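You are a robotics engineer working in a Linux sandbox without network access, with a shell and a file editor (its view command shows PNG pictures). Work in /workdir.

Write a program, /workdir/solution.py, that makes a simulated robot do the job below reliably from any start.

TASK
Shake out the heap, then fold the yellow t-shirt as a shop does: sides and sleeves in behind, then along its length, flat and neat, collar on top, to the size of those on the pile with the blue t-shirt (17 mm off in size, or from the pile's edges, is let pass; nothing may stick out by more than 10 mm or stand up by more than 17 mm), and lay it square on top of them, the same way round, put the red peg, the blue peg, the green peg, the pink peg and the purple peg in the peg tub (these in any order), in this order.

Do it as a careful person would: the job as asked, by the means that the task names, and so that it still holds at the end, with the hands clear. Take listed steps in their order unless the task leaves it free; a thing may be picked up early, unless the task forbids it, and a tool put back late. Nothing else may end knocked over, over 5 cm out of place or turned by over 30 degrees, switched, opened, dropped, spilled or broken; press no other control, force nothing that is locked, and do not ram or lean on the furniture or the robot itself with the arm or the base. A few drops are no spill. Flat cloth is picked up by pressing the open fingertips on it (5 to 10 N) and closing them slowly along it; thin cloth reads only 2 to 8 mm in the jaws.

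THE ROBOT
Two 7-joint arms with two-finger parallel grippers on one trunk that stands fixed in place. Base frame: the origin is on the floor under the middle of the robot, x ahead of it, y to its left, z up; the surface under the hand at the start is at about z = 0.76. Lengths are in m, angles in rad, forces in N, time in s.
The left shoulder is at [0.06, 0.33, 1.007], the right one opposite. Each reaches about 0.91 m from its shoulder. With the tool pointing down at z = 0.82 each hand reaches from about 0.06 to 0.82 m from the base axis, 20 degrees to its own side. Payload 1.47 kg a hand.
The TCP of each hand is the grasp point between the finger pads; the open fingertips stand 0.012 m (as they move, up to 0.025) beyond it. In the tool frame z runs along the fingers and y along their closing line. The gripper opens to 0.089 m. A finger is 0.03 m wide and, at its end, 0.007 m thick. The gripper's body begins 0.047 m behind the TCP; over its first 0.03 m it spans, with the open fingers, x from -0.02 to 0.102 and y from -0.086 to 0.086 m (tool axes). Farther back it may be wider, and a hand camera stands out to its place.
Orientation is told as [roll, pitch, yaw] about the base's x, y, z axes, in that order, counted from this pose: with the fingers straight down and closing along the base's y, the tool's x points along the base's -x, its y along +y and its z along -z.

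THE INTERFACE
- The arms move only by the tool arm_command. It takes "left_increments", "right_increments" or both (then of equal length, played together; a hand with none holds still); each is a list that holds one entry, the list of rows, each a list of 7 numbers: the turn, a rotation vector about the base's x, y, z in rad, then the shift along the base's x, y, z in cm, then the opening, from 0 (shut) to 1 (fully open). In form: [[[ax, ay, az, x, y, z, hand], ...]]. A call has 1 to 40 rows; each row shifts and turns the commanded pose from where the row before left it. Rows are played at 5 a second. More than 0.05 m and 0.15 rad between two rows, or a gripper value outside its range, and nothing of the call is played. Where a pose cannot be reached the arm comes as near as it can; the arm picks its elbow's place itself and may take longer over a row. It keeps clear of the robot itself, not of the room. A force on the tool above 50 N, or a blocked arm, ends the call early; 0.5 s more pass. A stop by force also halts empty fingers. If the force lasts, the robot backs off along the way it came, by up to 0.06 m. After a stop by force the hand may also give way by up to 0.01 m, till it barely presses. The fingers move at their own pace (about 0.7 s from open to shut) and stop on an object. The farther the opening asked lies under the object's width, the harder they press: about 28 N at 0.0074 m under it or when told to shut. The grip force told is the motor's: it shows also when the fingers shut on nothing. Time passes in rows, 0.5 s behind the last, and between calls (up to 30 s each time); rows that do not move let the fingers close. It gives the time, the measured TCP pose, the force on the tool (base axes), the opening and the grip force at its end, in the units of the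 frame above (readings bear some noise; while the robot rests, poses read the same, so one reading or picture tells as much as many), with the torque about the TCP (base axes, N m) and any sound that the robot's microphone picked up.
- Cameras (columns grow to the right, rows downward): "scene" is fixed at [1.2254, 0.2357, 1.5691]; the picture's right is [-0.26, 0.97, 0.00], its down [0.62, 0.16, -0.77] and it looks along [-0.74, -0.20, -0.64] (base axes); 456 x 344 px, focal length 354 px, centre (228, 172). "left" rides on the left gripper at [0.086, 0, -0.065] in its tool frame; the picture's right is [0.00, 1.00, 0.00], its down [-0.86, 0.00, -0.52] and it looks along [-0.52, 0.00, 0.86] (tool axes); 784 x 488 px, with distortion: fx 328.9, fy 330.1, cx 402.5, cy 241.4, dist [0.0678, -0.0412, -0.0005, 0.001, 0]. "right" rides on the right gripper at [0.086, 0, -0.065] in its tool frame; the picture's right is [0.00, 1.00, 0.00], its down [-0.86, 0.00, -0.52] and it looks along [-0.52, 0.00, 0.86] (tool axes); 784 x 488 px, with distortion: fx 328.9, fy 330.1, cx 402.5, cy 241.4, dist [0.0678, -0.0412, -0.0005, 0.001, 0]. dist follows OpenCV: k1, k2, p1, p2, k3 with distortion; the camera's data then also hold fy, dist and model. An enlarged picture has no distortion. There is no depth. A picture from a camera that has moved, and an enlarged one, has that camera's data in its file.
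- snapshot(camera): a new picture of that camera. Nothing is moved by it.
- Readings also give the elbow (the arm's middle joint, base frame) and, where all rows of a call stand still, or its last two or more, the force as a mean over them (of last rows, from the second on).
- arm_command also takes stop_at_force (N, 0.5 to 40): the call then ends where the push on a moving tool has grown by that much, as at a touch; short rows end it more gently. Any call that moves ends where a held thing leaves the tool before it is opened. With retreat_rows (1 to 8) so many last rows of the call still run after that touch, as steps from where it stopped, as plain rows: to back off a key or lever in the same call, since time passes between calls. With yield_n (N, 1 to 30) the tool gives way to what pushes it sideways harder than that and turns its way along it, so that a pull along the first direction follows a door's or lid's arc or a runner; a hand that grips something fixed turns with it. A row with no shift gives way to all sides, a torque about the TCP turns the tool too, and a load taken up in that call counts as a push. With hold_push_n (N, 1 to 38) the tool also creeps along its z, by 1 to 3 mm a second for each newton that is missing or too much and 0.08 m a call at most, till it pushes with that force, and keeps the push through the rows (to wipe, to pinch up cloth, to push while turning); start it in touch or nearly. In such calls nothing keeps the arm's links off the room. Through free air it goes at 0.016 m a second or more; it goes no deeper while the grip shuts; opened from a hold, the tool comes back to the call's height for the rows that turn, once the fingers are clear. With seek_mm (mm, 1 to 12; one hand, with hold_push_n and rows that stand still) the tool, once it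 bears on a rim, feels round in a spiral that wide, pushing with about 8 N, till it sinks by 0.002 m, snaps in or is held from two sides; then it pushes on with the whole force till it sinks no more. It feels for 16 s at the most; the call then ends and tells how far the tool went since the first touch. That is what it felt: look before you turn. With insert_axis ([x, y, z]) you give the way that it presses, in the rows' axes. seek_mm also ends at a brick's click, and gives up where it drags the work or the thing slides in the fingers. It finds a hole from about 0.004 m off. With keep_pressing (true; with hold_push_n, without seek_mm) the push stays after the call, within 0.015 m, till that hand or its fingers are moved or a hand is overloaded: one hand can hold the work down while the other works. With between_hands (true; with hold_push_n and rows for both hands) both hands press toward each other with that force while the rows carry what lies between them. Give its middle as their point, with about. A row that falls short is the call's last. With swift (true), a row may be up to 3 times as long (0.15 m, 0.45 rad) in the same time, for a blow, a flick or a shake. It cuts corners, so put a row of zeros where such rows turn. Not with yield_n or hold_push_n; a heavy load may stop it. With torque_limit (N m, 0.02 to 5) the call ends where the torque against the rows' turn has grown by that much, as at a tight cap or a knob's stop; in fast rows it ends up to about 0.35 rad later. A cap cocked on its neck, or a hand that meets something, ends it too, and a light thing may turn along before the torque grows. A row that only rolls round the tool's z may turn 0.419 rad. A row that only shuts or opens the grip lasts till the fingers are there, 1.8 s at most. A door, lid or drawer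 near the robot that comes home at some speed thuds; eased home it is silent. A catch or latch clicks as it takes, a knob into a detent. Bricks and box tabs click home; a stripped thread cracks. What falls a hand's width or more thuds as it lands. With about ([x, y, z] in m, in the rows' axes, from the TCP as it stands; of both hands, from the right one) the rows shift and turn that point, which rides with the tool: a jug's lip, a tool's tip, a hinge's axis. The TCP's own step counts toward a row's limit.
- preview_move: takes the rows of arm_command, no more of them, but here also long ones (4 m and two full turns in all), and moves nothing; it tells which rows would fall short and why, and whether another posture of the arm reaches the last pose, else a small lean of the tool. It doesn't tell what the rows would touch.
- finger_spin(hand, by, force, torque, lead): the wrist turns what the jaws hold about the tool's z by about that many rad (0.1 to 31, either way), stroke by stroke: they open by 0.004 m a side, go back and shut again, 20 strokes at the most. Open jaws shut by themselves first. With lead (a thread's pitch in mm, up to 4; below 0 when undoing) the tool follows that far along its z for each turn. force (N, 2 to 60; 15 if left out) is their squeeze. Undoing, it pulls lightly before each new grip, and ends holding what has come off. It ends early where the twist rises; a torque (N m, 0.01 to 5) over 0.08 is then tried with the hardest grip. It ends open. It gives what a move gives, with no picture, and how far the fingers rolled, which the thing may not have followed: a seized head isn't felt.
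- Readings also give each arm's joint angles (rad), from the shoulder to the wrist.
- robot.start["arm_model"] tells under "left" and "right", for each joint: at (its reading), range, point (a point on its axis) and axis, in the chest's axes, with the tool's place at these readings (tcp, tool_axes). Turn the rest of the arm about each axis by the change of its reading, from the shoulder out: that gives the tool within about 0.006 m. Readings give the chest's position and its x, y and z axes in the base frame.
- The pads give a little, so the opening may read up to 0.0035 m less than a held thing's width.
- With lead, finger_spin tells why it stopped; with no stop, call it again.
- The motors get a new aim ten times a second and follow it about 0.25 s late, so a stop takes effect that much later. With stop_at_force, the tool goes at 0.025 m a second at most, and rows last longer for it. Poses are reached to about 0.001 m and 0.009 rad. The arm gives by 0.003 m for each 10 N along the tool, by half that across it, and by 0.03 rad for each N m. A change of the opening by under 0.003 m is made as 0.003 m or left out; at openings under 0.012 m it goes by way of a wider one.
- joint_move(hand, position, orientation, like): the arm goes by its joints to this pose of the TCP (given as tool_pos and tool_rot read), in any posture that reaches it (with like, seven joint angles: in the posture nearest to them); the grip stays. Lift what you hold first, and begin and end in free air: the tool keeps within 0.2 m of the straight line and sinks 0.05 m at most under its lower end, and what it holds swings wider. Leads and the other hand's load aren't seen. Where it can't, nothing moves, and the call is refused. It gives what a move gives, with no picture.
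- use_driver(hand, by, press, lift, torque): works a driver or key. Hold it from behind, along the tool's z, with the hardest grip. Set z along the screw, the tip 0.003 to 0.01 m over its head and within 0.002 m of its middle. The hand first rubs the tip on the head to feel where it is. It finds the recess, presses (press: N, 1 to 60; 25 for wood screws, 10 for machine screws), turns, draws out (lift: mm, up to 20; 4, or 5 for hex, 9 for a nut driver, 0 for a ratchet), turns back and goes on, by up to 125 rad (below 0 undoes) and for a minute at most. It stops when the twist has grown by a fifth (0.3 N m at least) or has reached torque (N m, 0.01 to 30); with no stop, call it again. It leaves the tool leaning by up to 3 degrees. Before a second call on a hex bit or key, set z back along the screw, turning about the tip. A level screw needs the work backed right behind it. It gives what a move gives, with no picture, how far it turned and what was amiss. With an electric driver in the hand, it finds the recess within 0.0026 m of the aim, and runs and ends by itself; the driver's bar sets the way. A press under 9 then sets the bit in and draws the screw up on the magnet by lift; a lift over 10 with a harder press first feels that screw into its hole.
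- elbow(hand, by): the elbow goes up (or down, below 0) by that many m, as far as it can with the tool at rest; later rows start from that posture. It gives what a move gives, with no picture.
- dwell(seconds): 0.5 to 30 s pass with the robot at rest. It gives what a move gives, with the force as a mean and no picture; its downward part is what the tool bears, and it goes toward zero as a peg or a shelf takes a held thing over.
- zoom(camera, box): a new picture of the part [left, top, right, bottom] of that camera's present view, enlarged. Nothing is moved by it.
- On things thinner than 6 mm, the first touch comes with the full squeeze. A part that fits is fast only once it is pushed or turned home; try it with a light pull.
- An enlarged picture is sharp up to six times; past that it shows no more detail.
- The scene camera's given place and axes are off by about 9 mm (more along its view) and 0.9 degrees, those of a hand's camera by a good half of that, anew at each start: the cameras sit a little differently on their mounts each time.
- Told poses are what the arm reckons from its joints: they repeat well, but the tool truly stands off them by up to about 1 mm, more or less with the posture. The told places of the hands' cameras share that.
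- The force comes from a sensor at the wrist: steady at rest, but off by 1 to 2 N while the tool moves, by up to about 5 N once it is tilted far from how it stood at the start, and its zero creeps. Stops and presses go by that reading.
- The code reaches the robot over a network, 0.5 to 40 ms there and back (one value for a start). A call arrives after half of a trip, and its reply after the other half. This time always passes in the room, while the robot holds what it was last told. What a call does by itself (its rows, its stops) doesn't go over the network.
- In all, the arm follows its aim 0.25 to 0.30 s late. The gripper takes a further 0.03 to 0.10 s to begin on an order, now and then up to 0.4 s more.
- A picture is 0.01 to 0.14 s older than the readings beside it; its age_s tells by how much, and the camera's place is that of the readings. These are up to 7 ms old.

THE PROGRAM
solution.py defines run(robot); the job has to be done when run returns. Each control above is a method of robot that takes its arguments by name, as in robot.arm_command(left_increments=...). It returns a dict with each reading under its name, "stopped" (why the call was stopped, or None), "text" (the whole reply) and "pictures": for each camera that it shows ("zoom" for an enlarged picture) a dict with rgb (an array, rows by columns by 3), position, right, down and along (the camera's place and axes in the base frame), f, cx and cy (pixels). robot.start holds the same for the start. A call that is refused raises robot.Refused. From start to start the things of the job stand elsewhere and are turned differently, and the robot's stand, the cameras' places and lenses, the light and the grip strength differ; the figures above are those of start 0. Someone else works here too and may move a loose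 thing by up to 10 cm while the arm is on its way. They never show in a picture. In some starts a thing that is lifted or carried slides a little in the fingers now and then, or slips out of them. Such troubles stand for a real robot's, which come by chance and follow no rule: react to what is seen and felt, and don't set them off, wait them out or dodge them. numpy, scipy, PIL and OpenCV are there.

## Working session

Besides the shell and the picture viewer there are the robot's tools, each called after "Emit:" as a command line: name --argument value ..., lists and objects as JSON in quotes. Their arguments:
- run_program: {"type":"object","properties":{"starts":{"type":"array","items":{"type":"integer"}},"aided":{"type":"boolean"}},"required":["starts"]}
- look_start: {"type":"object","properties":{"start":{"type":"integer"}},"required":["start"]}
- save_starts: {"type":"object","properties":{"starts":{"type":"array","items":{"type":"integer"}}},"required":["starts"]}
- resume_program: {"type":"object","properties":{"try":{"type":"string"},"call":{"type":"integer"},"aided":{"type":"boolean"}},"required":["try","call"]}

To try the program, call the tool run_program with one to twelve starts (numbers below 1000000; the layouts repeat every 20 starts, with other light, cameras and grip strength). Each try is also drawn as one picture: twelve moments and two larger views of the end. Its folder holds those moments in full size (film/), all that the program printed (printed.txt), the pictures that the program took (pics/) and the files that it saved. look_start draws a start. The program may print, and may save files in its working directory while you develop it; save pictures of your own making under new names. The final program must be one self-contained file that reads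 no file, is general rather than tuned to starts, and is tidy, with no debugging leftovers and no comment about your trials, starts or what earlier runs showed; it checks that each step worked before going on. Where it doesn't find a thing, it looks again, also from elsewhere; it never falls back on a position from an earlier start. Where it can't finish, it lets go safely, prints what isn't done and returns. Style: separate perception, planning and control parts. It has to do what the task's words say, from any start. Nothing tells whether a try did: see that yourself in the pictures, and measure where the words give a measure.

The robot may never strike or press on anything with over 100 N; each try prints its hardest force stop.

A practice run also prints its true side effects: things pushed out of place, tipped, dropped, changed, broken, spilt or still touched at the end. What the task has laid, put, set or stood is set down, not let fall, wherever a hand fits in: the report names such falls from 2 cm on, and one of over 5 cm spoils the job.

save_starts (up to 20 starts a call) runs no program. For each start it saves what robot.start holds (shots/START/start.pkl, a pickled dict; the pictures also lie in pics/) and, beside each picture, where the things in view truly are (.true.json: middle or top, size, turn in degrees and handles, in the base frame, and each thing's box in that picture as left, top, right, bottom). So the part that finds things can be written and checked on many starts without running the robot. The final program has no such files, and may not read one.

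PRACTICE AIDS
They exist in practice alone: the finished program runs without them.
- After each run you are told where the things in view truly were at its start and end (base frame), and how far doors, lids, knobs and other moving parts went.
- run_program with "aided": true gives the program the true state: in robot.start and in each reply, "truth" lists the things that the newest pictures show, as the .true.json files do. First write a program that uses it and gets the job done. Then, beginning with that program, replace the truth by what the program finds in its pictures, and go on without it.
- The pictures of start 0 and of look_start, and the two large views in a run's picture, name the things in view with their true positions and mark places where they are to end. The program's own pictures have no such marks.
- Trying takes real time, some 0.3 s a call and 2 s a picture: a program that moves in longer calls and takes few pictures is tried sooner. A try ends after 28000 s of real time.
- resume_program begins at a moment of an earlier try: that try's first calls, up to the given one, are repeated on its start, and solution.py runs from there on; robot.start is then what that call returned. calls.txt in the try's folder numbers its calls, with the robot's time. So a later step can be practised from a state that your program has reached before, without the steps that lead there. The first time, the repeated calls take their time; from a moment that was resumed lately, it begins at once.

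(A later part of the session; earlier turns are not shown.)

View /tmp/c.png

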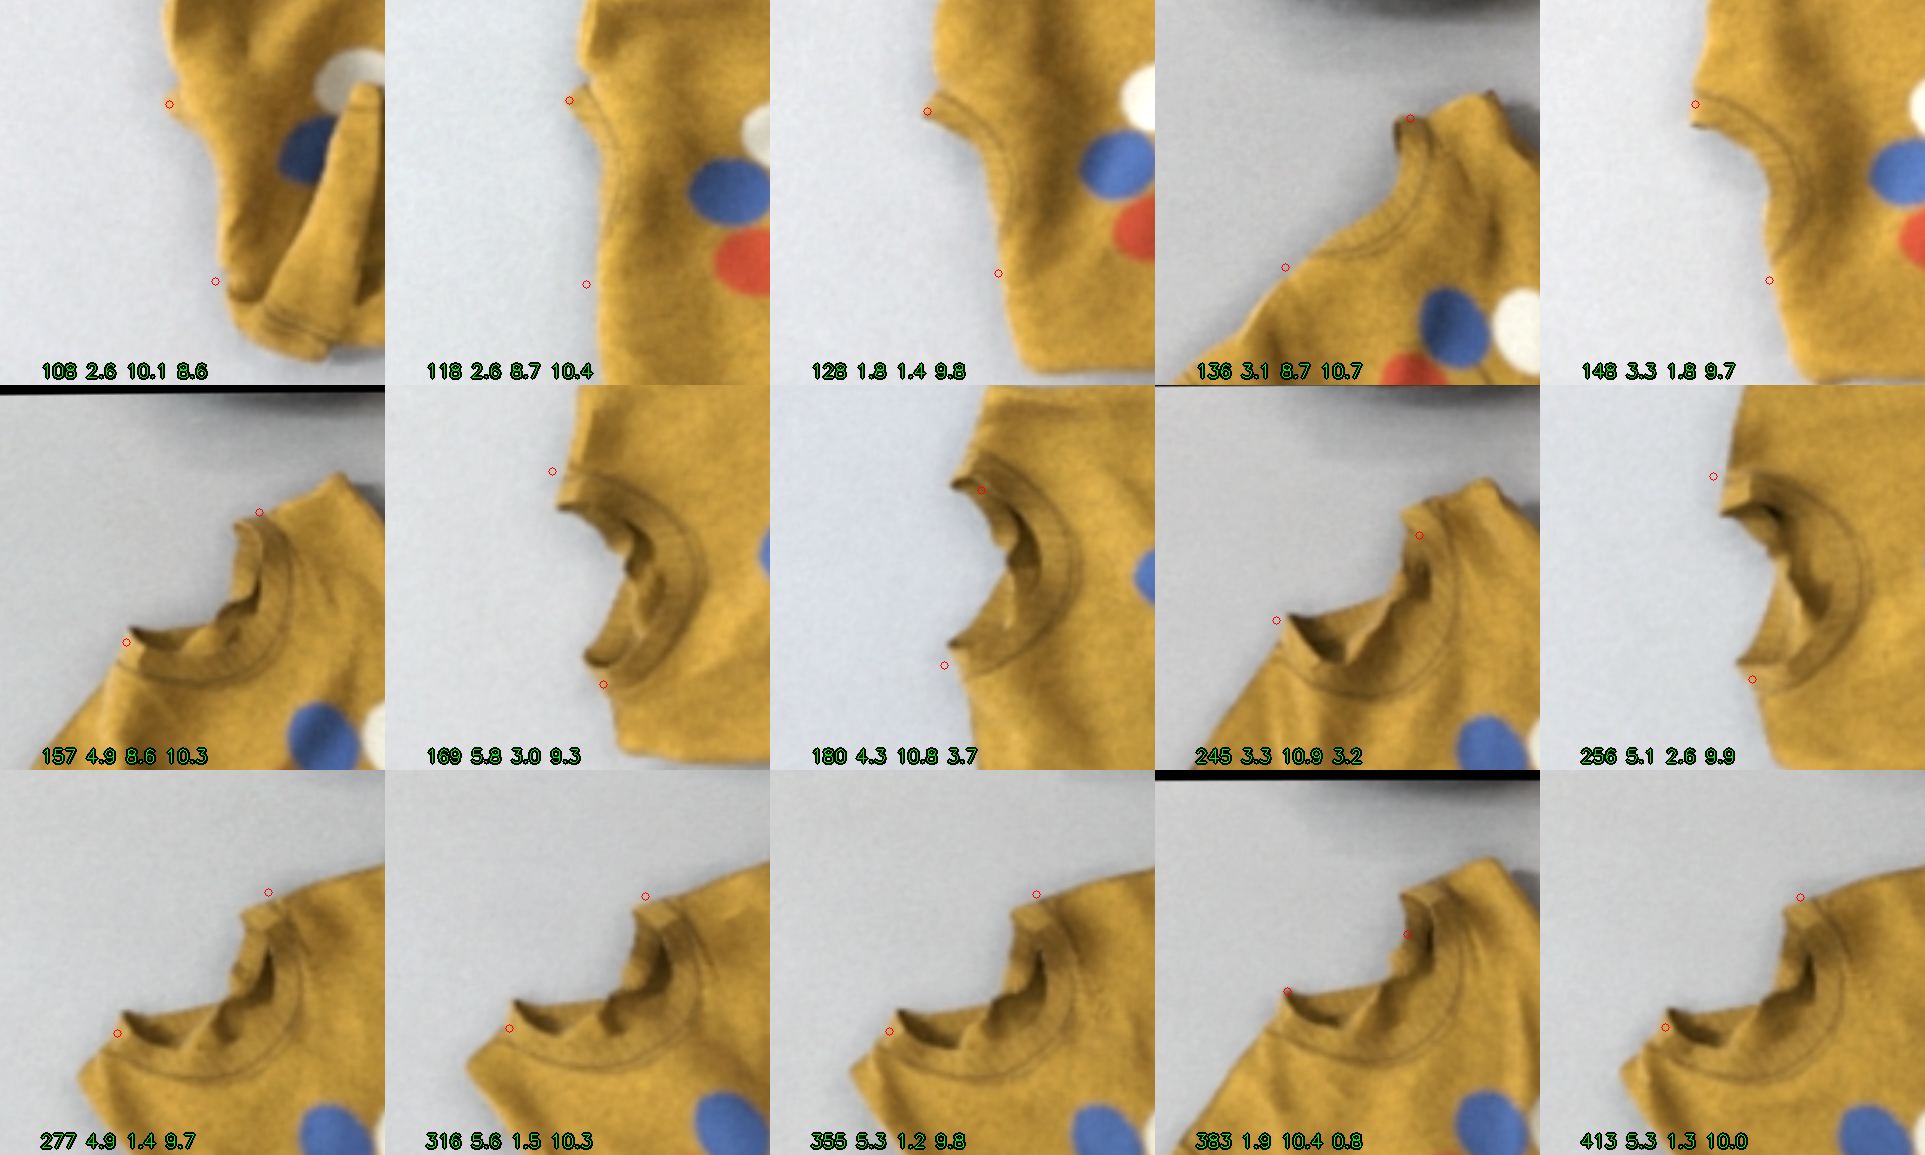

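View /tmp/a.png

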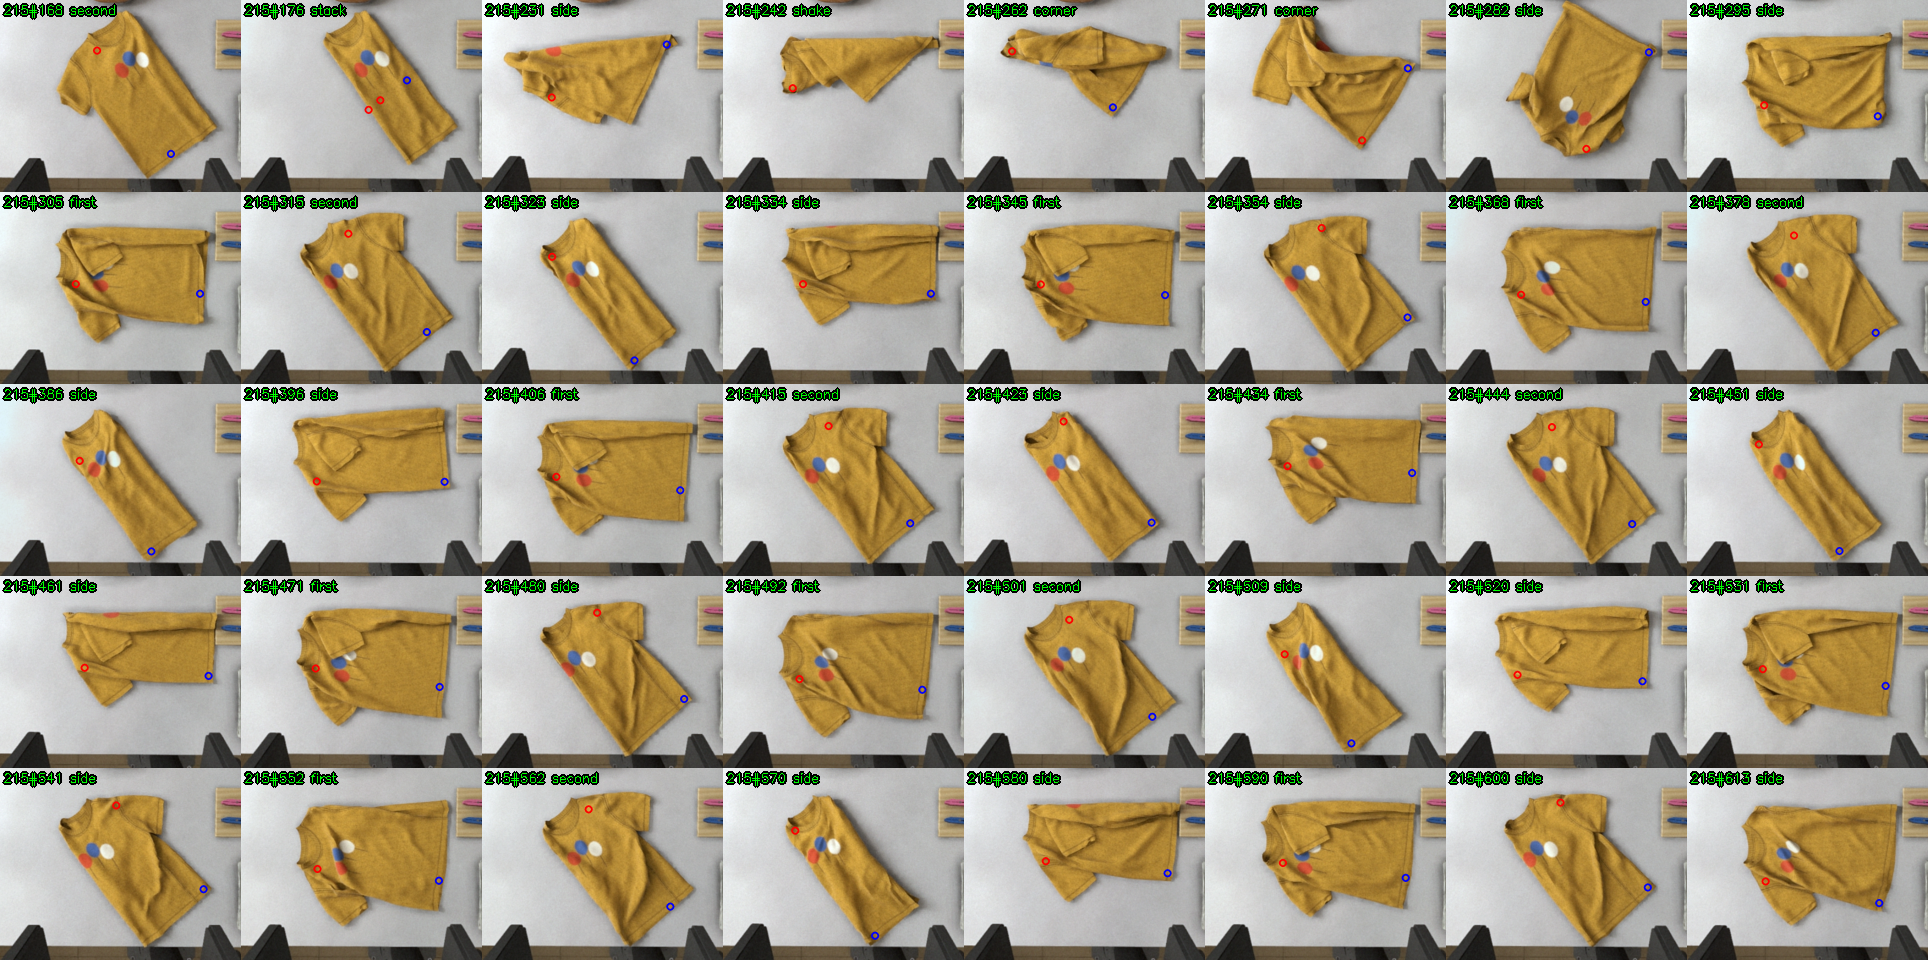

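```bash
cd /workdir && cp solution_024.py solution.py && wc -l src/*.py && cat src/h_job.py
```

```text
   74 src/a_head.py
  194 src/b_see.py
  193 src/c_shirt.py
  121 src/c_things.py
  208 src/d_plan.py
  190 src/e_plan.py
  177 src/f_move.py
   95 src/g_look.py
  361 src/h_job.py
   91 src/i_pegs.py
   24 src/z_run.py
 1728 total


# ---------------------------------------------------------------- the job: the t-shirt


class ShirtJob:
    """Brings the shirt step by step from a heap to the pile, choosing each step from a new look at it."""

    def __init__(self, arms, look):
        self.arms, self.look = arms, look
        self.pile, self.top = look.pile(), look.pile_top
        self.folds = 0
        self.expected = None
        self.free_side = None
        self.on_pile = False
        self.steps = []

    def run(self):
        """Tells whether the shirt has come to lie folded on the pile; a poor result is done again while time lasts."""
        while len(self.steps) < 90 and self.steps[-6:] != ['trouble'] * 6:
            spent = self.arms.reading['time'] / SHIRT_TIME
            try:
                if self.on_pile:
                    self.on_pile = False
                    pictures = self.look.pile_from_above(self.pile)
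                    misfit = misfit_on_pile(pictures, self.look.edge, self.pile, self.look.pile_level)
                    note('MISFIT', misfit)
                    if misfit < min(1.0, 0.88 + 0.2 * spent) or spent > 0.8:
                        return misfit < 1
                    self.take_off_pile(find_cloth(pictures[-1], self.look.edge, self.look.pile_level + 0.026))
                elif spent < 1:
                    self.advance(self.look.cloth(TABLE_Z + 0.004 + 0.003 * self.folds, None if self.steps else 0.4))
                else:
                    break
            except (Trouble, ValueError) as trouble:
                print(f'Looking again, since {trouble}')
                note('TROUBLE', trouble)
                self.steps.append('trouble')
                self.let_go()
        return False

    def begins(self, step, plan, most):
        """Tells whether there is a plan for a step that has not been taken too often in a row, and counts it."""
        if plan is None or self.steps[-most:] == [step] * most:
            return False
        self.steps.append(step)
        return True

    def advance(self, cloth):
        """Takes the most advanced step that the shirt is ready for."""
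        folds, expected, free_side = self.folds, self.expected, self.free_side
        self.folds, self.expected, self.free_side = 0, None, None
        collar, hem = find_collar(cloth, expected), find_hem(cloth)
        frame, sides = None, []
        if is_sound(cloth, collar) or expected and collar.neck_error < 0.0045:
            frame = collar.frame
            sides = [side for side in (find_side(cloth, collar, sign) for sign in (1, -1)) if side]
        face_up = bool(frame) and lies_face_up(cloth, frame)
        note('STATE', folds, 'area', cloth.area, 'neck', collar.neck_error, collar.half_width, 'up', face_up, [(s.sign, bool(s.clean)) for s in sides], 'hem', bool(hem), 'frame', bool(frame), 'exp', expected and (expected.origin.round(3).tolist(), round(bearing(expected.down)), free_side, round(norm(expected.origin - collar.frame.origin), 3)))
        frame = frame or expected or (hem if hem and hem.of(cloth.outline)[0].min() < 0.07 else None)
        signs = [free_side] if free_side else sorted((1, -1), key=lambda sign: (
            sign not in [side.sign for side in sides], sign if face_up else -sign))
        widths = strip_widths(self.pile)
        if self.begins('check', plan_lift_off(cloth, self.pile), 1):
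            self.on_pile = True
        elif face_up and folds == 2 and self.begins('stack', ends := plan_length_fold(cloth, collar, self.pile), 2):
            self.stack(ends)
        elif face_up and folds and self.begins('second', fold := plan_second_fold(cloth, collar, sides, widths), 2):
            self.fold_second_side(*fold)
        elif face_up and self.begins('first', fold := plan_first_fold(collar, sides, widths), 6):
            self.fold_first_side(*fold)
        elif frame and self.begins('side', ends := plan_side_hold(cloth, frame, signs), 4):
            self.spread_from_side(ends)
        elif hem and self.begins('hem', ends := plan_hem_hold(cloth, hem), 2):
            self.spread_from_corners(ends)
        elif not frame and self.begins('corner', ends := plan_corner_hold(cloth), 2):
            self.spread_from_corners(ends)
        elif frame and self.begins('sleeve', spot := plan_sleeve_pick(cloth, frame), 3):
            self.pick_and_shake(cloth, spot)
        elif self.steps and self.begins('end', spot := plan_end_pick(cloth, collar), 1):
            self.pick_and_shake(cloth, spot)
        else:
            self.steps.append('tip')
            self.pick_and_shake(cloth, plan_tip_pick(cloth, self.steps.count('tip') - 1))

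    # -- shaking out

    def stand_by(self):
        """Levels the right wrist, ready to look at the shirt from the side."""
        self.arms.level_wrist('right', self.side_view(SHOULDER['right'][:2] + 0.7 * heading(10), 0, TABLE_Z + 0.355))

    def pick_and_shake(self, cloth, spot):
        spot = kept_clear(spot, cloth.centre, self.look.limit)
        self.stand_by()
        self.arms.pinch({'left': plan_pinch('left', spot, free_yaw('left', spot), 0.05)}, clearance=0.12)
        self.shake_out()

    def shake_out(self):
        """Shakes out the shirt that the left hand has pinched, and lays it on the table."""
        note('HANG', self.arms.fingertips('left'), self.steps[-1])
        self.hang()
        self.take_low_end()
        self.shake_and_spread()

    def hang(self):
        """Lets the shirt hang from the left hand."""
        arms = self.arms
        place = vec(self.look.edge + 0.14, 0.25)
        yaw = free_yaw('left', place)
        arms.move(left=[hover('left', arms.pose['left'], 0.1),
                        reaching('left', vec(*place, TABLE_Z + 0.36), yaw, 0, tilts=range(20, 86))])
        arms.move(step=0.03, settle=3, left=reaching('left', vec(*place, TABLE_Z + 0.68), yaw, 0, tilts=[62]),
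                  right=self.side_view(place, 0, TABLE_Z + 0.32))
        arms.check_hold(['left'])

    @staticmethod
    def side_view(place, swing, height):
        """The right hand's pose for seeing the end of a cloth that hangs over a place, down to a height."""
        way = azimuth('right', place) + swing
        return camera_pose(vec(*(place - 0.26 * heading(way)), height + 0.135), way - 180, 80)

    def sight_low_end(self, holder, swing, height):
        """The camera's place and its ray to the low end; where that is not in view it looks again higher up."""
        arms = self.arms
        for rise in (0.0, 0.1):
            pose = self.side_view(holder[:2], swing, height + rise)
            if abs(arms.reading['right_joint angles'][2]) > 1.2:
                arms.level_wrist('right', pose)
            if norm(pose[:3] - arms.pose['right'][:3]) > 0.02:
                arms.move(settle=2, right=pose)
            picture = arms.picture('right')
            ray = find_low_end(picture, holder)
            if ray is not None:
                return picture.origin, ray
        raise Trouble('the hanging t-shirt is not in view')

    def take_low_end(self):
        """Grips the lowest end of the hanging shirt with the right hand."""
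        arms = self.arms
        holder = arms.fingertips('left')
        way = azimuth('right', holder)
        origin, ray = self.sight_low_end(holder, 0, TABLE_Z + 0.32)
        height = max(origin[2] + ray[2] * norm(holder[:2] - origin[:2]) / norm(ray[:2]), TABLE_Z + 0.14)
        for swing in (28, 15, 28):
            sights = self.sight_low_end(holder, swing, height) + self.sight_low_end(holder, 0, height)
            middle, miss = closest_approach(*sights)
            origin, ray = sights[2:]
            end = origin + ray * ((middle - origin) @ ray)
            note('low end', end, 'from holder', end - holder, 'miss', miss, 'gap', arms.gap('left'))
            if norm(end[:2] - holder[:2]) > 0.15 or end[2] < TABLE_Z + 0.1:
                continue
            ahead = vec(*heading(way), 0)
            grip = make_pose(end + (0, 0, 0.012) + min(abs(miss), 0.015) * ahead, way - 180, FULL_GAP, 88, way)
            arms.move(step=0.035, right=[altered(grip, -0.09 * ahead), grip])
            arms.move(right=altered(arms.pose['right'], gap=0.0))
            if arms.holds('right'):
                return
            arms.move(right=altered(grip, -0.09 * ahead))
            arms.check_hold(['left'])
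        raise Trouble('the right hand missed the low end')

    def shake_and_spread(self):
        """Stretches the shirt between the hands, shakes it and trails it down on to the table."""
        arms, edge = self.arms, self.look.edge
        length = norm(arms.fingertips('left') - arms.pose['right'][:3]) - 0.005
        note('length', length, arms.gap('left'), arms.gap('right'))
        low = self.look.limit + max(0.045, 0.24 - length / 2)

        def pair(x, z):
            return {'left': reaching('left', vec(edge + x, low + length, TABLE_Z + z), 170, 0),
                    'right': reaching('right', vec(edge + x, low, TABLE_Z + z), -120, 0)}

        way = azimuth('right', arms.pose['right'])
        upright = make_pose(arms.pose['right'][:3] + vec(*(-0.08 * heading(way)), 0.04), way - 180, 0, 15, way)
        beside = upright[:3] + 0.9 * length * unit(vec(0.1, 0.8, 0.6))
        arms.move(left=[reaching('left', beside, 170, 0, tilts=range(35, 86)), pair(0.09, 0.46)['left']],
                  right=[upright, pair(0.09, 0.46)['right']])
        arms.shake()
        path = [pair(0.05, 0.36), pair(0.07, 0.28), pair(0.31, 0.05), pair(0.36, 0.04)]
        arms.move(**{hand: [poses[hand] for poses in path] for hand in HANDS})
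        arms.move(**{hand: altered(arms.pose[hand], gap=0.05) for hand in HANDS})

    def let_go(self):
        """Sets down whatever cloth is in the hands and opens them."""
        arms = self.arms
        for _ in range(3):
            try:
                self.set_down([hand for hand in HANDS if arms.holds(hand) and arms.pose[hand][2] > TABLE_Z + 0.07])
                break
            except Trouble as trouble:
                print(f'While setting the t-shirt down, {trouble}')
                note('TROUBLE in let_go', trouble)
        arms.play({hand: [altered(arms.pose[hand], gap=max(0.05, arms.pose[hand][7]))] for hand in HANDS})

    def set_down(self, holders):
        """Lowers the cloth in some hands on to the free part of the table, with an empty hand out of its way."""
        arms, edge, middle = self.arms, self.look.edge, self.look.limit + 0.22
        if not holders:
            return
        waypoints = {}
        for hand in HANDS:
            if hand in holders:
                y = middle + (0.13 * SIDE[hand] if len(holders) == 2 else 0)
                yaw = free_yaw(hand, vec(edge + 0.25, y))
                height = max(arms.pose[hand][2], TABLE_Z + 0.3)
                waypoints[hand] = [hover(hand, arms.pose[hand], height - arms.pose[hand][2]),
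                                   reaching(hand, vec(edge + 0.14, y, height - 0.05), yaw, 0),
                                   reaching(hand, vec(edge + 0.33, y, TABLE_Z + 0.06), yaw, 0)]
            else:
                arms.move(**{hand: altered(arms.pose[hand], gap=0.05)})
                arms.move(**{hand: self.look.way_up(hand, vec(edge + 0.12, 0.2 + 0.42 * SIDE[hand]), 0.5)})
        arms.move(**waypoints)

    # -- holding a line of the shirt

    def take(self, hold, gap=0.04, anchor=(0, 0)):
        hold.set_ends({hand: kept_clear(end, hold.centre, self.look.limit) for hand, end in hold.ends.items()})
        self.arms.pinch(hold.pinches(gap, anchor))
        hold.set_ends({hand: self.arms.fingertips(hand)[:2] for hand in HANDS})
        note('TAKE', self.steps[-1], hold.ends['left'], hold.ends['right'], 'span', hold.span, 'gaps', self.arms.gap('left'), self.arms.gap('right'))

    def lift(self, hold, centre, angle, height):
        self.arms.move(**hold.path([(hold.centre, hold.angle, TABLE_Z + 0.05),
                                    ((hold.centre + centre) / 2, (hold.angle + angle) / 2, TABLE_Z + 0.65 * height),
                                    (centre, angle, TABLE_Z + height)]))
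        self.arms.check_hold()

    def tauten(self, hold, z, most):
        """Draws the hands apart by small steps, till the line between them takes a slight pull."""
        self.arms.move(settle=2, **hold.poses(hold.centre, hold.angle, z))
        slack, span = self.arms.tension(), hold.span
        while hold.span < span + most and self.arms.tension() < slack + 0.8:
            hold.span += 0.004
            self.arms.move(settle=2, **hold.poses(hold.centre, hold.angle, z))
        note('   tauten', slack, self.arms.tension() - slack, hold.span - span)

    def trail(self, hold, lay, hang):
        """Lays the hanging shirt down by drawing it over the table, and lets go of it."""
        def stations(*steps):
            return hold.path([(lay.end - lay.way * back, lay.angle, TABLE_Z + height) for back, height in steps])

        self.arms.move(step=0.035, settle=3, **stations((hang + 0.03, hang + 0.035)))
        self.arms.check_hold()
        self.arms.move(step=0.035, **stations((hang + 0.03, hang), (hang - 0.02, hang - 0.085), (0.1, 0.065),
                                              (0.04, 0.018), (0.0, 0.008)))
        self.arms.release(lay.way)

    def expect(self, hold, lay):
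        """Notes how a shirt should lie that has been trailed by one side, its shoulder in the left hand."""
        shoulder = hold.tip('left', lay.end, lay.angle)
        self.expected = Frame(shoulder + 0.048 * heading(lay.angle) - 0.075 * lay.way, -heading(lay.angle))
        self.free_side = -int(np.sign(self.expected.across @ lay.way))

    def spread_from_corners(self, ends):
        """Shakes the shirt by two corners and lays it out slantwise, trailing toward the left arm."""
        edge, limit = self.look.edge, self.look.limit
        along, way = heading(62) * norm(ends['left'] - ends['right']) / 2, heading(-28)
        lay = Lay(vec(edge + 0.475 - along[0], limit + 0.035 + along[1]), 62, way)
        hold = LineHold(ends, lay.end - 0.2 * way, lay.angle)
        self.take(hold)
        self.lift(hold, lay.end - 0.33 * way, lay.angle, 0.52)
        self.arms.shake()
        self.trail(hold, lay, 0.4)

    def spread_from_side(self, ends):
        """Shakes the shirt by one side and lays it out face up, so that the other side lies smooth."""
        edge, middle = self.look.edge, self.look.limit + 0.22
        hold = LineHold(ends, vec(edge + 0.22, middle), 90)
        self.take(hold)
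        hold.span += np.clip(0.37 - hold.span, 0.004, 0.016)
        top = vec(edge + 0.16, middle, TABLE_Z + 0.45)
        self.lift(hold, top[:2], 90, top[2] - TABLE_Z)
        self.arms.shake()
        forward = -1 if hangs_facing(self.arms.picture('scene'), top, vec(0, 1)) else 1
        note('forward', forward)
        lay = plan_lay(edge, self.look.limit, forward, 0.375, 90)
        lay = lay._replace(end=lay.end + (0, max(0.0, 0.36 - hold.span) / 2))
        self.trail(hold, lay, 0.35)
        self.expect(hold, lay)

    # -- folding

    def fold_first_side(self, ends, outward):
        """Lifts the shirt by the fold line and lays it down over the side that hangs from that line."""
        forward = np.sign(normal(ends['right'] - ends['left']) @ outward)
        lay = plan_lay(self.look.edge, self.look.limit - 0.005, forward, 0.3, FOLD_ANGLE)
        hold = LineHold(ends, lay.end, lay.angle)
        self.take(hold, anchor=-outward)
        hold.span += 0.006
        self.lift(hold, lay.end - 0.33 * lay.way, lay.angle, 0.38)
        self.trail(hold, lay, 0.33)
        self.expect(hold, lay)
        self.folds = 1

    def fold_second_side(self, ends, outward):
        """Lifts the fold line just far enough for the side to swing in under it."""
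        hold = LineHold(ends, (ends['left'] + ends['right']) / 2, 90)
        self.take(hold, anchor=-outward)
        hold.span += 0.006
        lay = Lay(hold.centre, hold.angle, outward)

        def stations(*steps):
            return hold.path([(lay.end - outward * back, lay.angle, TABLE_Z + height) for back, height in steps])

        self.arms.move(step=0.03, settle=2, **stations((0.015, 0.04), (0.09, 0.12), (0.13, 0.148)))
        self.arms.check_hold()
        self.arms.move(step=0.025, **stations((0.07, 0.06), (0.03, 0.02), (-0.006, 0.008)))
        self.arms.release(outward)
        self.expect(hold, lay)
        self.folds, self.free_side = 2, None

    # -- on the pile

    def stack(self, ends):
        """Lifts the strip by its middle and lays it on the pile, the hem's half under the collar's."""
        arms = self.arms
        self.pile = pile = self.look.pile()
        ahead = -pile.frame.down
        end, angle = pile.frame.at(pile.length - 0.014, 0), bearing(ahead) + 90
        note('PILE', pile.frame.at(pile.length / 2, 0), bearing(ahead), pile.length, pile.width, self.top)

        def stations(*steps):
            return [(end + ahead * back, angle, self.top + height) for back, height in steps]

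        hold = CloseHold(ends)
        self.take(hold, gap=0.05)
        self.tauten(hold, TABLE_Z + 0.05, 0.018)
        arms.move(step=0.03, settle=3, **hold.path([(hold.centre, 0.75 * hold.angle + 0.25 * angle, TABLE_Z + 0.3),
                                                    *stations((0.24, 0.265))]))
        arms.check_hold()
        arms.move(step=0.025, **hold.path(stations((0.24, 0.235), (0.215, 0.185), (0.06, 0.062), (0.02, 0.028),
                                                   (0.0, 0.018))))
        arms.release(-ahead)
        self.on_pile = True
        self.look.stand_clear()
        self.pat()

    def pat(self):
        """Presses down the shirt on the pile where the sleeves lie under it."""
        yaw = nearest_angle(bearing(self.pile.frame.across), -90, 180)
        for s, t in ((0.115, -0.065), (0.1, 0.0), (0.115, 0.065)):
            self.arms.dab('right', self.pile.frame.at(s, t), yaw, self.top + 0.02)

    def take_off_pile(self, cloth):
        """Lifts a shirt that does not lie as it should off the pile by its shoulder, and shakes it out anew."""
        arms = self.arms
        spot = plan_lift_off(cloth, self.pile)
        if spot is None:
            raise Trouble('the t-shirt is not on the pile')
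        self.steps.append('lift off')
        yaw = nearest_angle(90, free_yaw('left', spot), 180)
        above = plan_pinch('left', spot, yaw, 0.04, self.top + 0.045).pose
        arms.move(right=self.look.way_up('right', vec(self.look.edge + 0.1, -0.55), 0.5))
        arms.move(left=[hover('left', above, 0.04), above])
        arms.touch_down('left', self.top + 0.045 - TABLE_Z)
        arms.pinch({'left': Pinch(arms.pose['left'].copy(), np.zeros(3))}, clearance=0.008)
        place = vec(self.look.edge + 0.2, 0.2)
        arms.move(left=[hover('left', arms.pose['left'], 0.15),
                        reaching('left', vec(*place, TABLE_Z + 0.3), free_yaw('left', place), 0)])
        self.stand_by()
        self.shake_out()
```

```bash
cd /workdir && cat src/b_see.py
```

```text
# ---------------------------------------------------------------- perception: cameras


class Picture:
    """A camera's picture, with the correction of its mount and its white applied."""

    def __init__(self, data, mount=np.zeros(6), white=np.ones(3)):
        self.rgb = np.ascontiguousarray(data['rgb'], np.uint8)
        self.white = white
        axes = np.array([data['right'], data['down'], data['along']], float).T
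        self.origin = np.array(data['position'], float) + axes @ mount[:3]
        self.axes = axes @ Rotation.from_rotvec(mount[3:]).as_matrix()
        self.lens = np.array([[data['f'], 0, data['cx'] - 0.5],
                              [0, data.get('fy', data['f']), data['cy'] - 0.5], [0, 0, 1]])
        self.dist = np.array(data.get('dist', np.zeros(5)), float)

    def project(self, points):
        local = (np.asarray(points, float) - self.origin) @ self.axes
        depth = np.maximum(local[..., 2], 1e-3)
        x, y = local[..., 0] / depth, local[..., 1] / depth
        r2 = x * x + y * y
        k1, k2, p1, p2, k3 = self.dist
        radial = 1 + r2 * (k1 + r2 * (k2 + r2 * k3))
        u = self.lens[0, 0] * (x * radial + 2 * p1 * x * y + p2 * (r2 + 2 * x * x)) + self.lens[0, 2]
        v = self.lens[1, 1] * (y * radial + p1 * (r2 + 2 * y * y) + 2 * p2 * x * y) + self.lens[1, 2]
        return np.where((r2 < 2.3)[..., None], np.stack([u, v], -1), -1e4)

    def local_rays(self, pixels):
        flat = cv2.undistortPoints(np.asarray(pixels, float).reshape(-1, 1, 2), self.lens, self.dist)
        rays = np.c_[flat.reshape(-1, 2), np.ones(len(flat))]
        return rays / np.linalg.norm(rays, axis=1)[:, None]

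    def sample(self, points):
        """White-balanced colours at a grid of points in the room; black outside the picture."""
        pixels = self.project(points).astype(np.float32)
        colours = cv2.remap(self.rgb, pixels[..., 0], pixels[..., 1], cv2.INTER_LINEAR)
        return (colours / self.white).astype(np.float32)


class TopView:
    """A picture redrawn on a level plane: rows run along x, columns along y."""

    def __init__(self, picture, low, high, z=TABLE_Z, step=0.001):
        self.low, self.step, self.z = np.asarray(low, float), step, z
        x, y = np.meshgrid(np.arange(low[0], high[0], step), np.arange(low[1], high[1], step), indexing='ij')
        self.points = np.dstack([x, y])
        self.colours = picture.sample(np.dstack([x, y, np.full_like(x, z)]))

    def outline(self, mask):
        """The anticlockwise outer contour of a one-piece mask, in metres."""
        contours, _ = cv2.findContours(mask.astype(np.uint8), cv2.RETR_EXTERNAL, cv2.CHAIN_APPROX_NONE)
        points = self.low + self.step * max(contours, key=cv2.contourArea)[:, 0, ::-1]
        return points if cv2.contourArea(points.astype(np.float32), True) > 0 else points[::-1]

    def at(self, image, points):
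        index = (np.asarray(points) - self.low) / self.step
        return ndimage.map_coordinates(image, np.moveaxis(index, -1, 0), order=1, mode='nearest')


def closest_approach(origin_a, rays_a, origin_b, rays_b):
    """Where pairs of unit rays come nearest: the midpoints and the signed gaps."""
    base = origin_b - origin_a
    cross = np.cross(rays_a, rays_b)
    square = np.maximum((cross ** 2).sum(-1), 1e-12)
    along_a = (np.cross(base, rays_b) * cross).sum(-1) / square
    along_b = (np.cross(base, rays_a) * cross).sum(-1) / square
    middle = (origin_a + rays_a * along_a[..., None] + origin_b + rays_b * along_b[..., None]) / 2
    return middle, (base * cross).sum(-1) / np.sqrt(square)


def calibrate_mount(shots):
    """The shift and turn of a hand camera on its mount that make its pictures of the table agree."""
    pictures = [Picture(shot) for shot in shots]
    sift = cv2.SIFT_create(nfeatures=2500, contrastThreshold=0.015)
    features = [sift.detectAndCompute(cv2.cvtColor(p.rgb, cv2.COLOR_RGB2GRAY), None) for p in pictures]
    pairs = []
    for i, j in itertools.combinations(range(len(shots)), 2):
        if min(len(features[i][0]), len(features[j][0])) < 10:
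            continue
        matches = [best for best, second in cv2.BFMatcher().knnMatch(features[i][1], features[j][1], k=2)
                   if best.distance < 0.75 * second.distance]
        if not matches:
            continue
        a, b = pictures[i], pictures[j]
        rays_a = a.local_rays([features[i][0][m.queryIdx].pt for m in matches])
        rays_b = b.local_rays([features[j][0][m.trainIdx].pt for m in matches])
        points, gaps = closest_approach(a.origin, rays_a @ a.axes.T, b.origin, rays_b @ b.axes.T)
        good = (np.abs(gaps) < 0.03) & (np.abs(points[:, 2] - TABLE_Z - 0.04) < 0.11)
        pairs.append((i, j, rays_a[good], rays_b[good]))

    def residuals(scaled):
        placed = [Picture(shot, scaled * spread) for shot in shots]
        gaps = [closest_approach(placed[i].origin, rays_a @ placed[i].axes.T,
                                 placed[j].origin, rays_b @ placed[j].axes.T)[1]
                for i, j, rays_a, rays_b in pairs]
        return np.concatenate([np.concatenate(gaps) / tolerance, scaled])

    spread = vec(0.004, 0.004, 0.004, 0.007, 0.007, 0.007)
    scaled = np.zeros(6)
    if sum(len(pair[2]) for pair in pairs) >= 25:
        for tolerance in (0.004, 0.0015, 0.0007):
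            scaled = least_squares(residuals, scaled, loss='cauchy').x
    return scaled * spread


def table_white(shot, centre):
    """The colour of the table, which is the commonest pale colour round a point of it."""
    colours = TopView(Picture(shot), centre - (0.15, 0.25), centre + (0.2, 0.25), step=0.004).colours.reshape(-1, 3)
    pale = colours[(colours.min(1) > 0.62 * colours.max(1)) & (colours.max(1) > 60)]
    bright = pale[pale[:, 1] >= np.percentile(pale[:, 1], 30)]
    return np.median(bright, 0)


# ---------------------------------------------------------------- perception: colours and shapes


def is_yellow(colours):
    red, green, blue = np.moveaxis(colours + 0.004, -1, 0)
    return (red > 0.16) & (blue < 0.72 * green) & (blue < 0.56 * red) & (green > 0.58 * red) & (green < 0.93 * red)


def is_table(colours):
    return (colours.min(-1) > 0.82 * colours.max(-1)) & (colours[..., 1] > 0.45)


def has_hue(colours, hues, saturation=0.28):
    hue, vivid, value = np.moveaxis(cv2.cvtColor(colours, cv2.COLOR_RGB2HSV), -1, 0)
    return ((hue - hues[0]) % 360 <= hues[1] - hues[0]) & (vivid > saturation) & (value > 0.1)


def pieces(mask, least=1):
    """The connected pieces of a mask, largest first."""
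    count, labels, stats, _ = cv2.connectedComponentsWithStats(mask.astype(np.uint8), connectivity=4)
    order = sorted(range(1, count), key=lambda i: -stats[i, cv2.CC_STAT_AREA])
    return [labels == i for i in order if stats[i, cv2.CC_STAT_AREA] >= least]


def opened(mask, size):
    kernel = cv2.getStructuringElement(cv2.MORPH_ELLIPSE, (size, size))
    return cv2.morphologyEx(mask.astype(np.uint8), cv2.MORPH_OPEN, kernel) > 0


def closed(mask, size):
    return ~opened(~mask, size)


class Shape:
    """One piece of a top view."""

    def __init__(self, view, mask):
        self.view = view
        self.mask = ndimage.binary_fill_holes(mask)
        self.outline = view.outline(self.mask)
        inside, outside = ndimage.distance_transform_edt(self.mask), ndimage.distance_transform_edt(~self.mask)
        self.depth = view.step * (inside - outside)
        self.area = self.mask.sum() * view.step ** 2
        self.centre = view.points[self.mask].mean(0)

    def depth_at(self, points):
        """How far points lie inside the outline; below zero outside it."""
        return self.view.at(self.depth, points)

    def extreme(self, direction):
        return self.outline[np.argmax(self.outline @ direction)]

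    def within(self, tip, depth):
        """The point that far inside the shape from a point of its outline."""
        near = self.mask & (np.linalg.norm(self.view.points - tip, axis=-1) < 2 * depth)
        return tip + depth * unit(self.view.points[near].mean(0) - tip)

    def stands_out(self, tip):
        """Whether a point of the outline is a sharp corner."""
        return self.mask[np.linalg.norm(self.view.points - tip, axis=-1) < 0.09].mean() < 0.3


# ---------------------------------------------------------------- perception: the table


def find_table_edge(picture):
    """The x of the table's near edge in front of the left arm."""
    view = TopView(picture, (0.1, 0.0), (0.6, 0.45), step=0.002)
    found = pieces(opened(is_table(view.colours), 5), 5000)
    if not found:
        raise Trouble('the table is not in view')
    seen = found[0].any(0)
    return float(np.median(view.points[found[0].argmax(0)[seen], 0, 0]))


def find_free_limit(picture, edge):
    """The least y at which the table is clear of the things that stand before the right arm."""
    view = TopView(picture, (edge + 0.04, -0.3), (edge + 0.44, 0.06), TABLE_Z + 0.01, step=0.002)
    things = pieces(opened(has_hue(view.colours, (0, 360), 0.24), 5), 500)
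    return max([-0.07] + [view.points[thing][:, 1].max() for thing in things]) + 0.025
```

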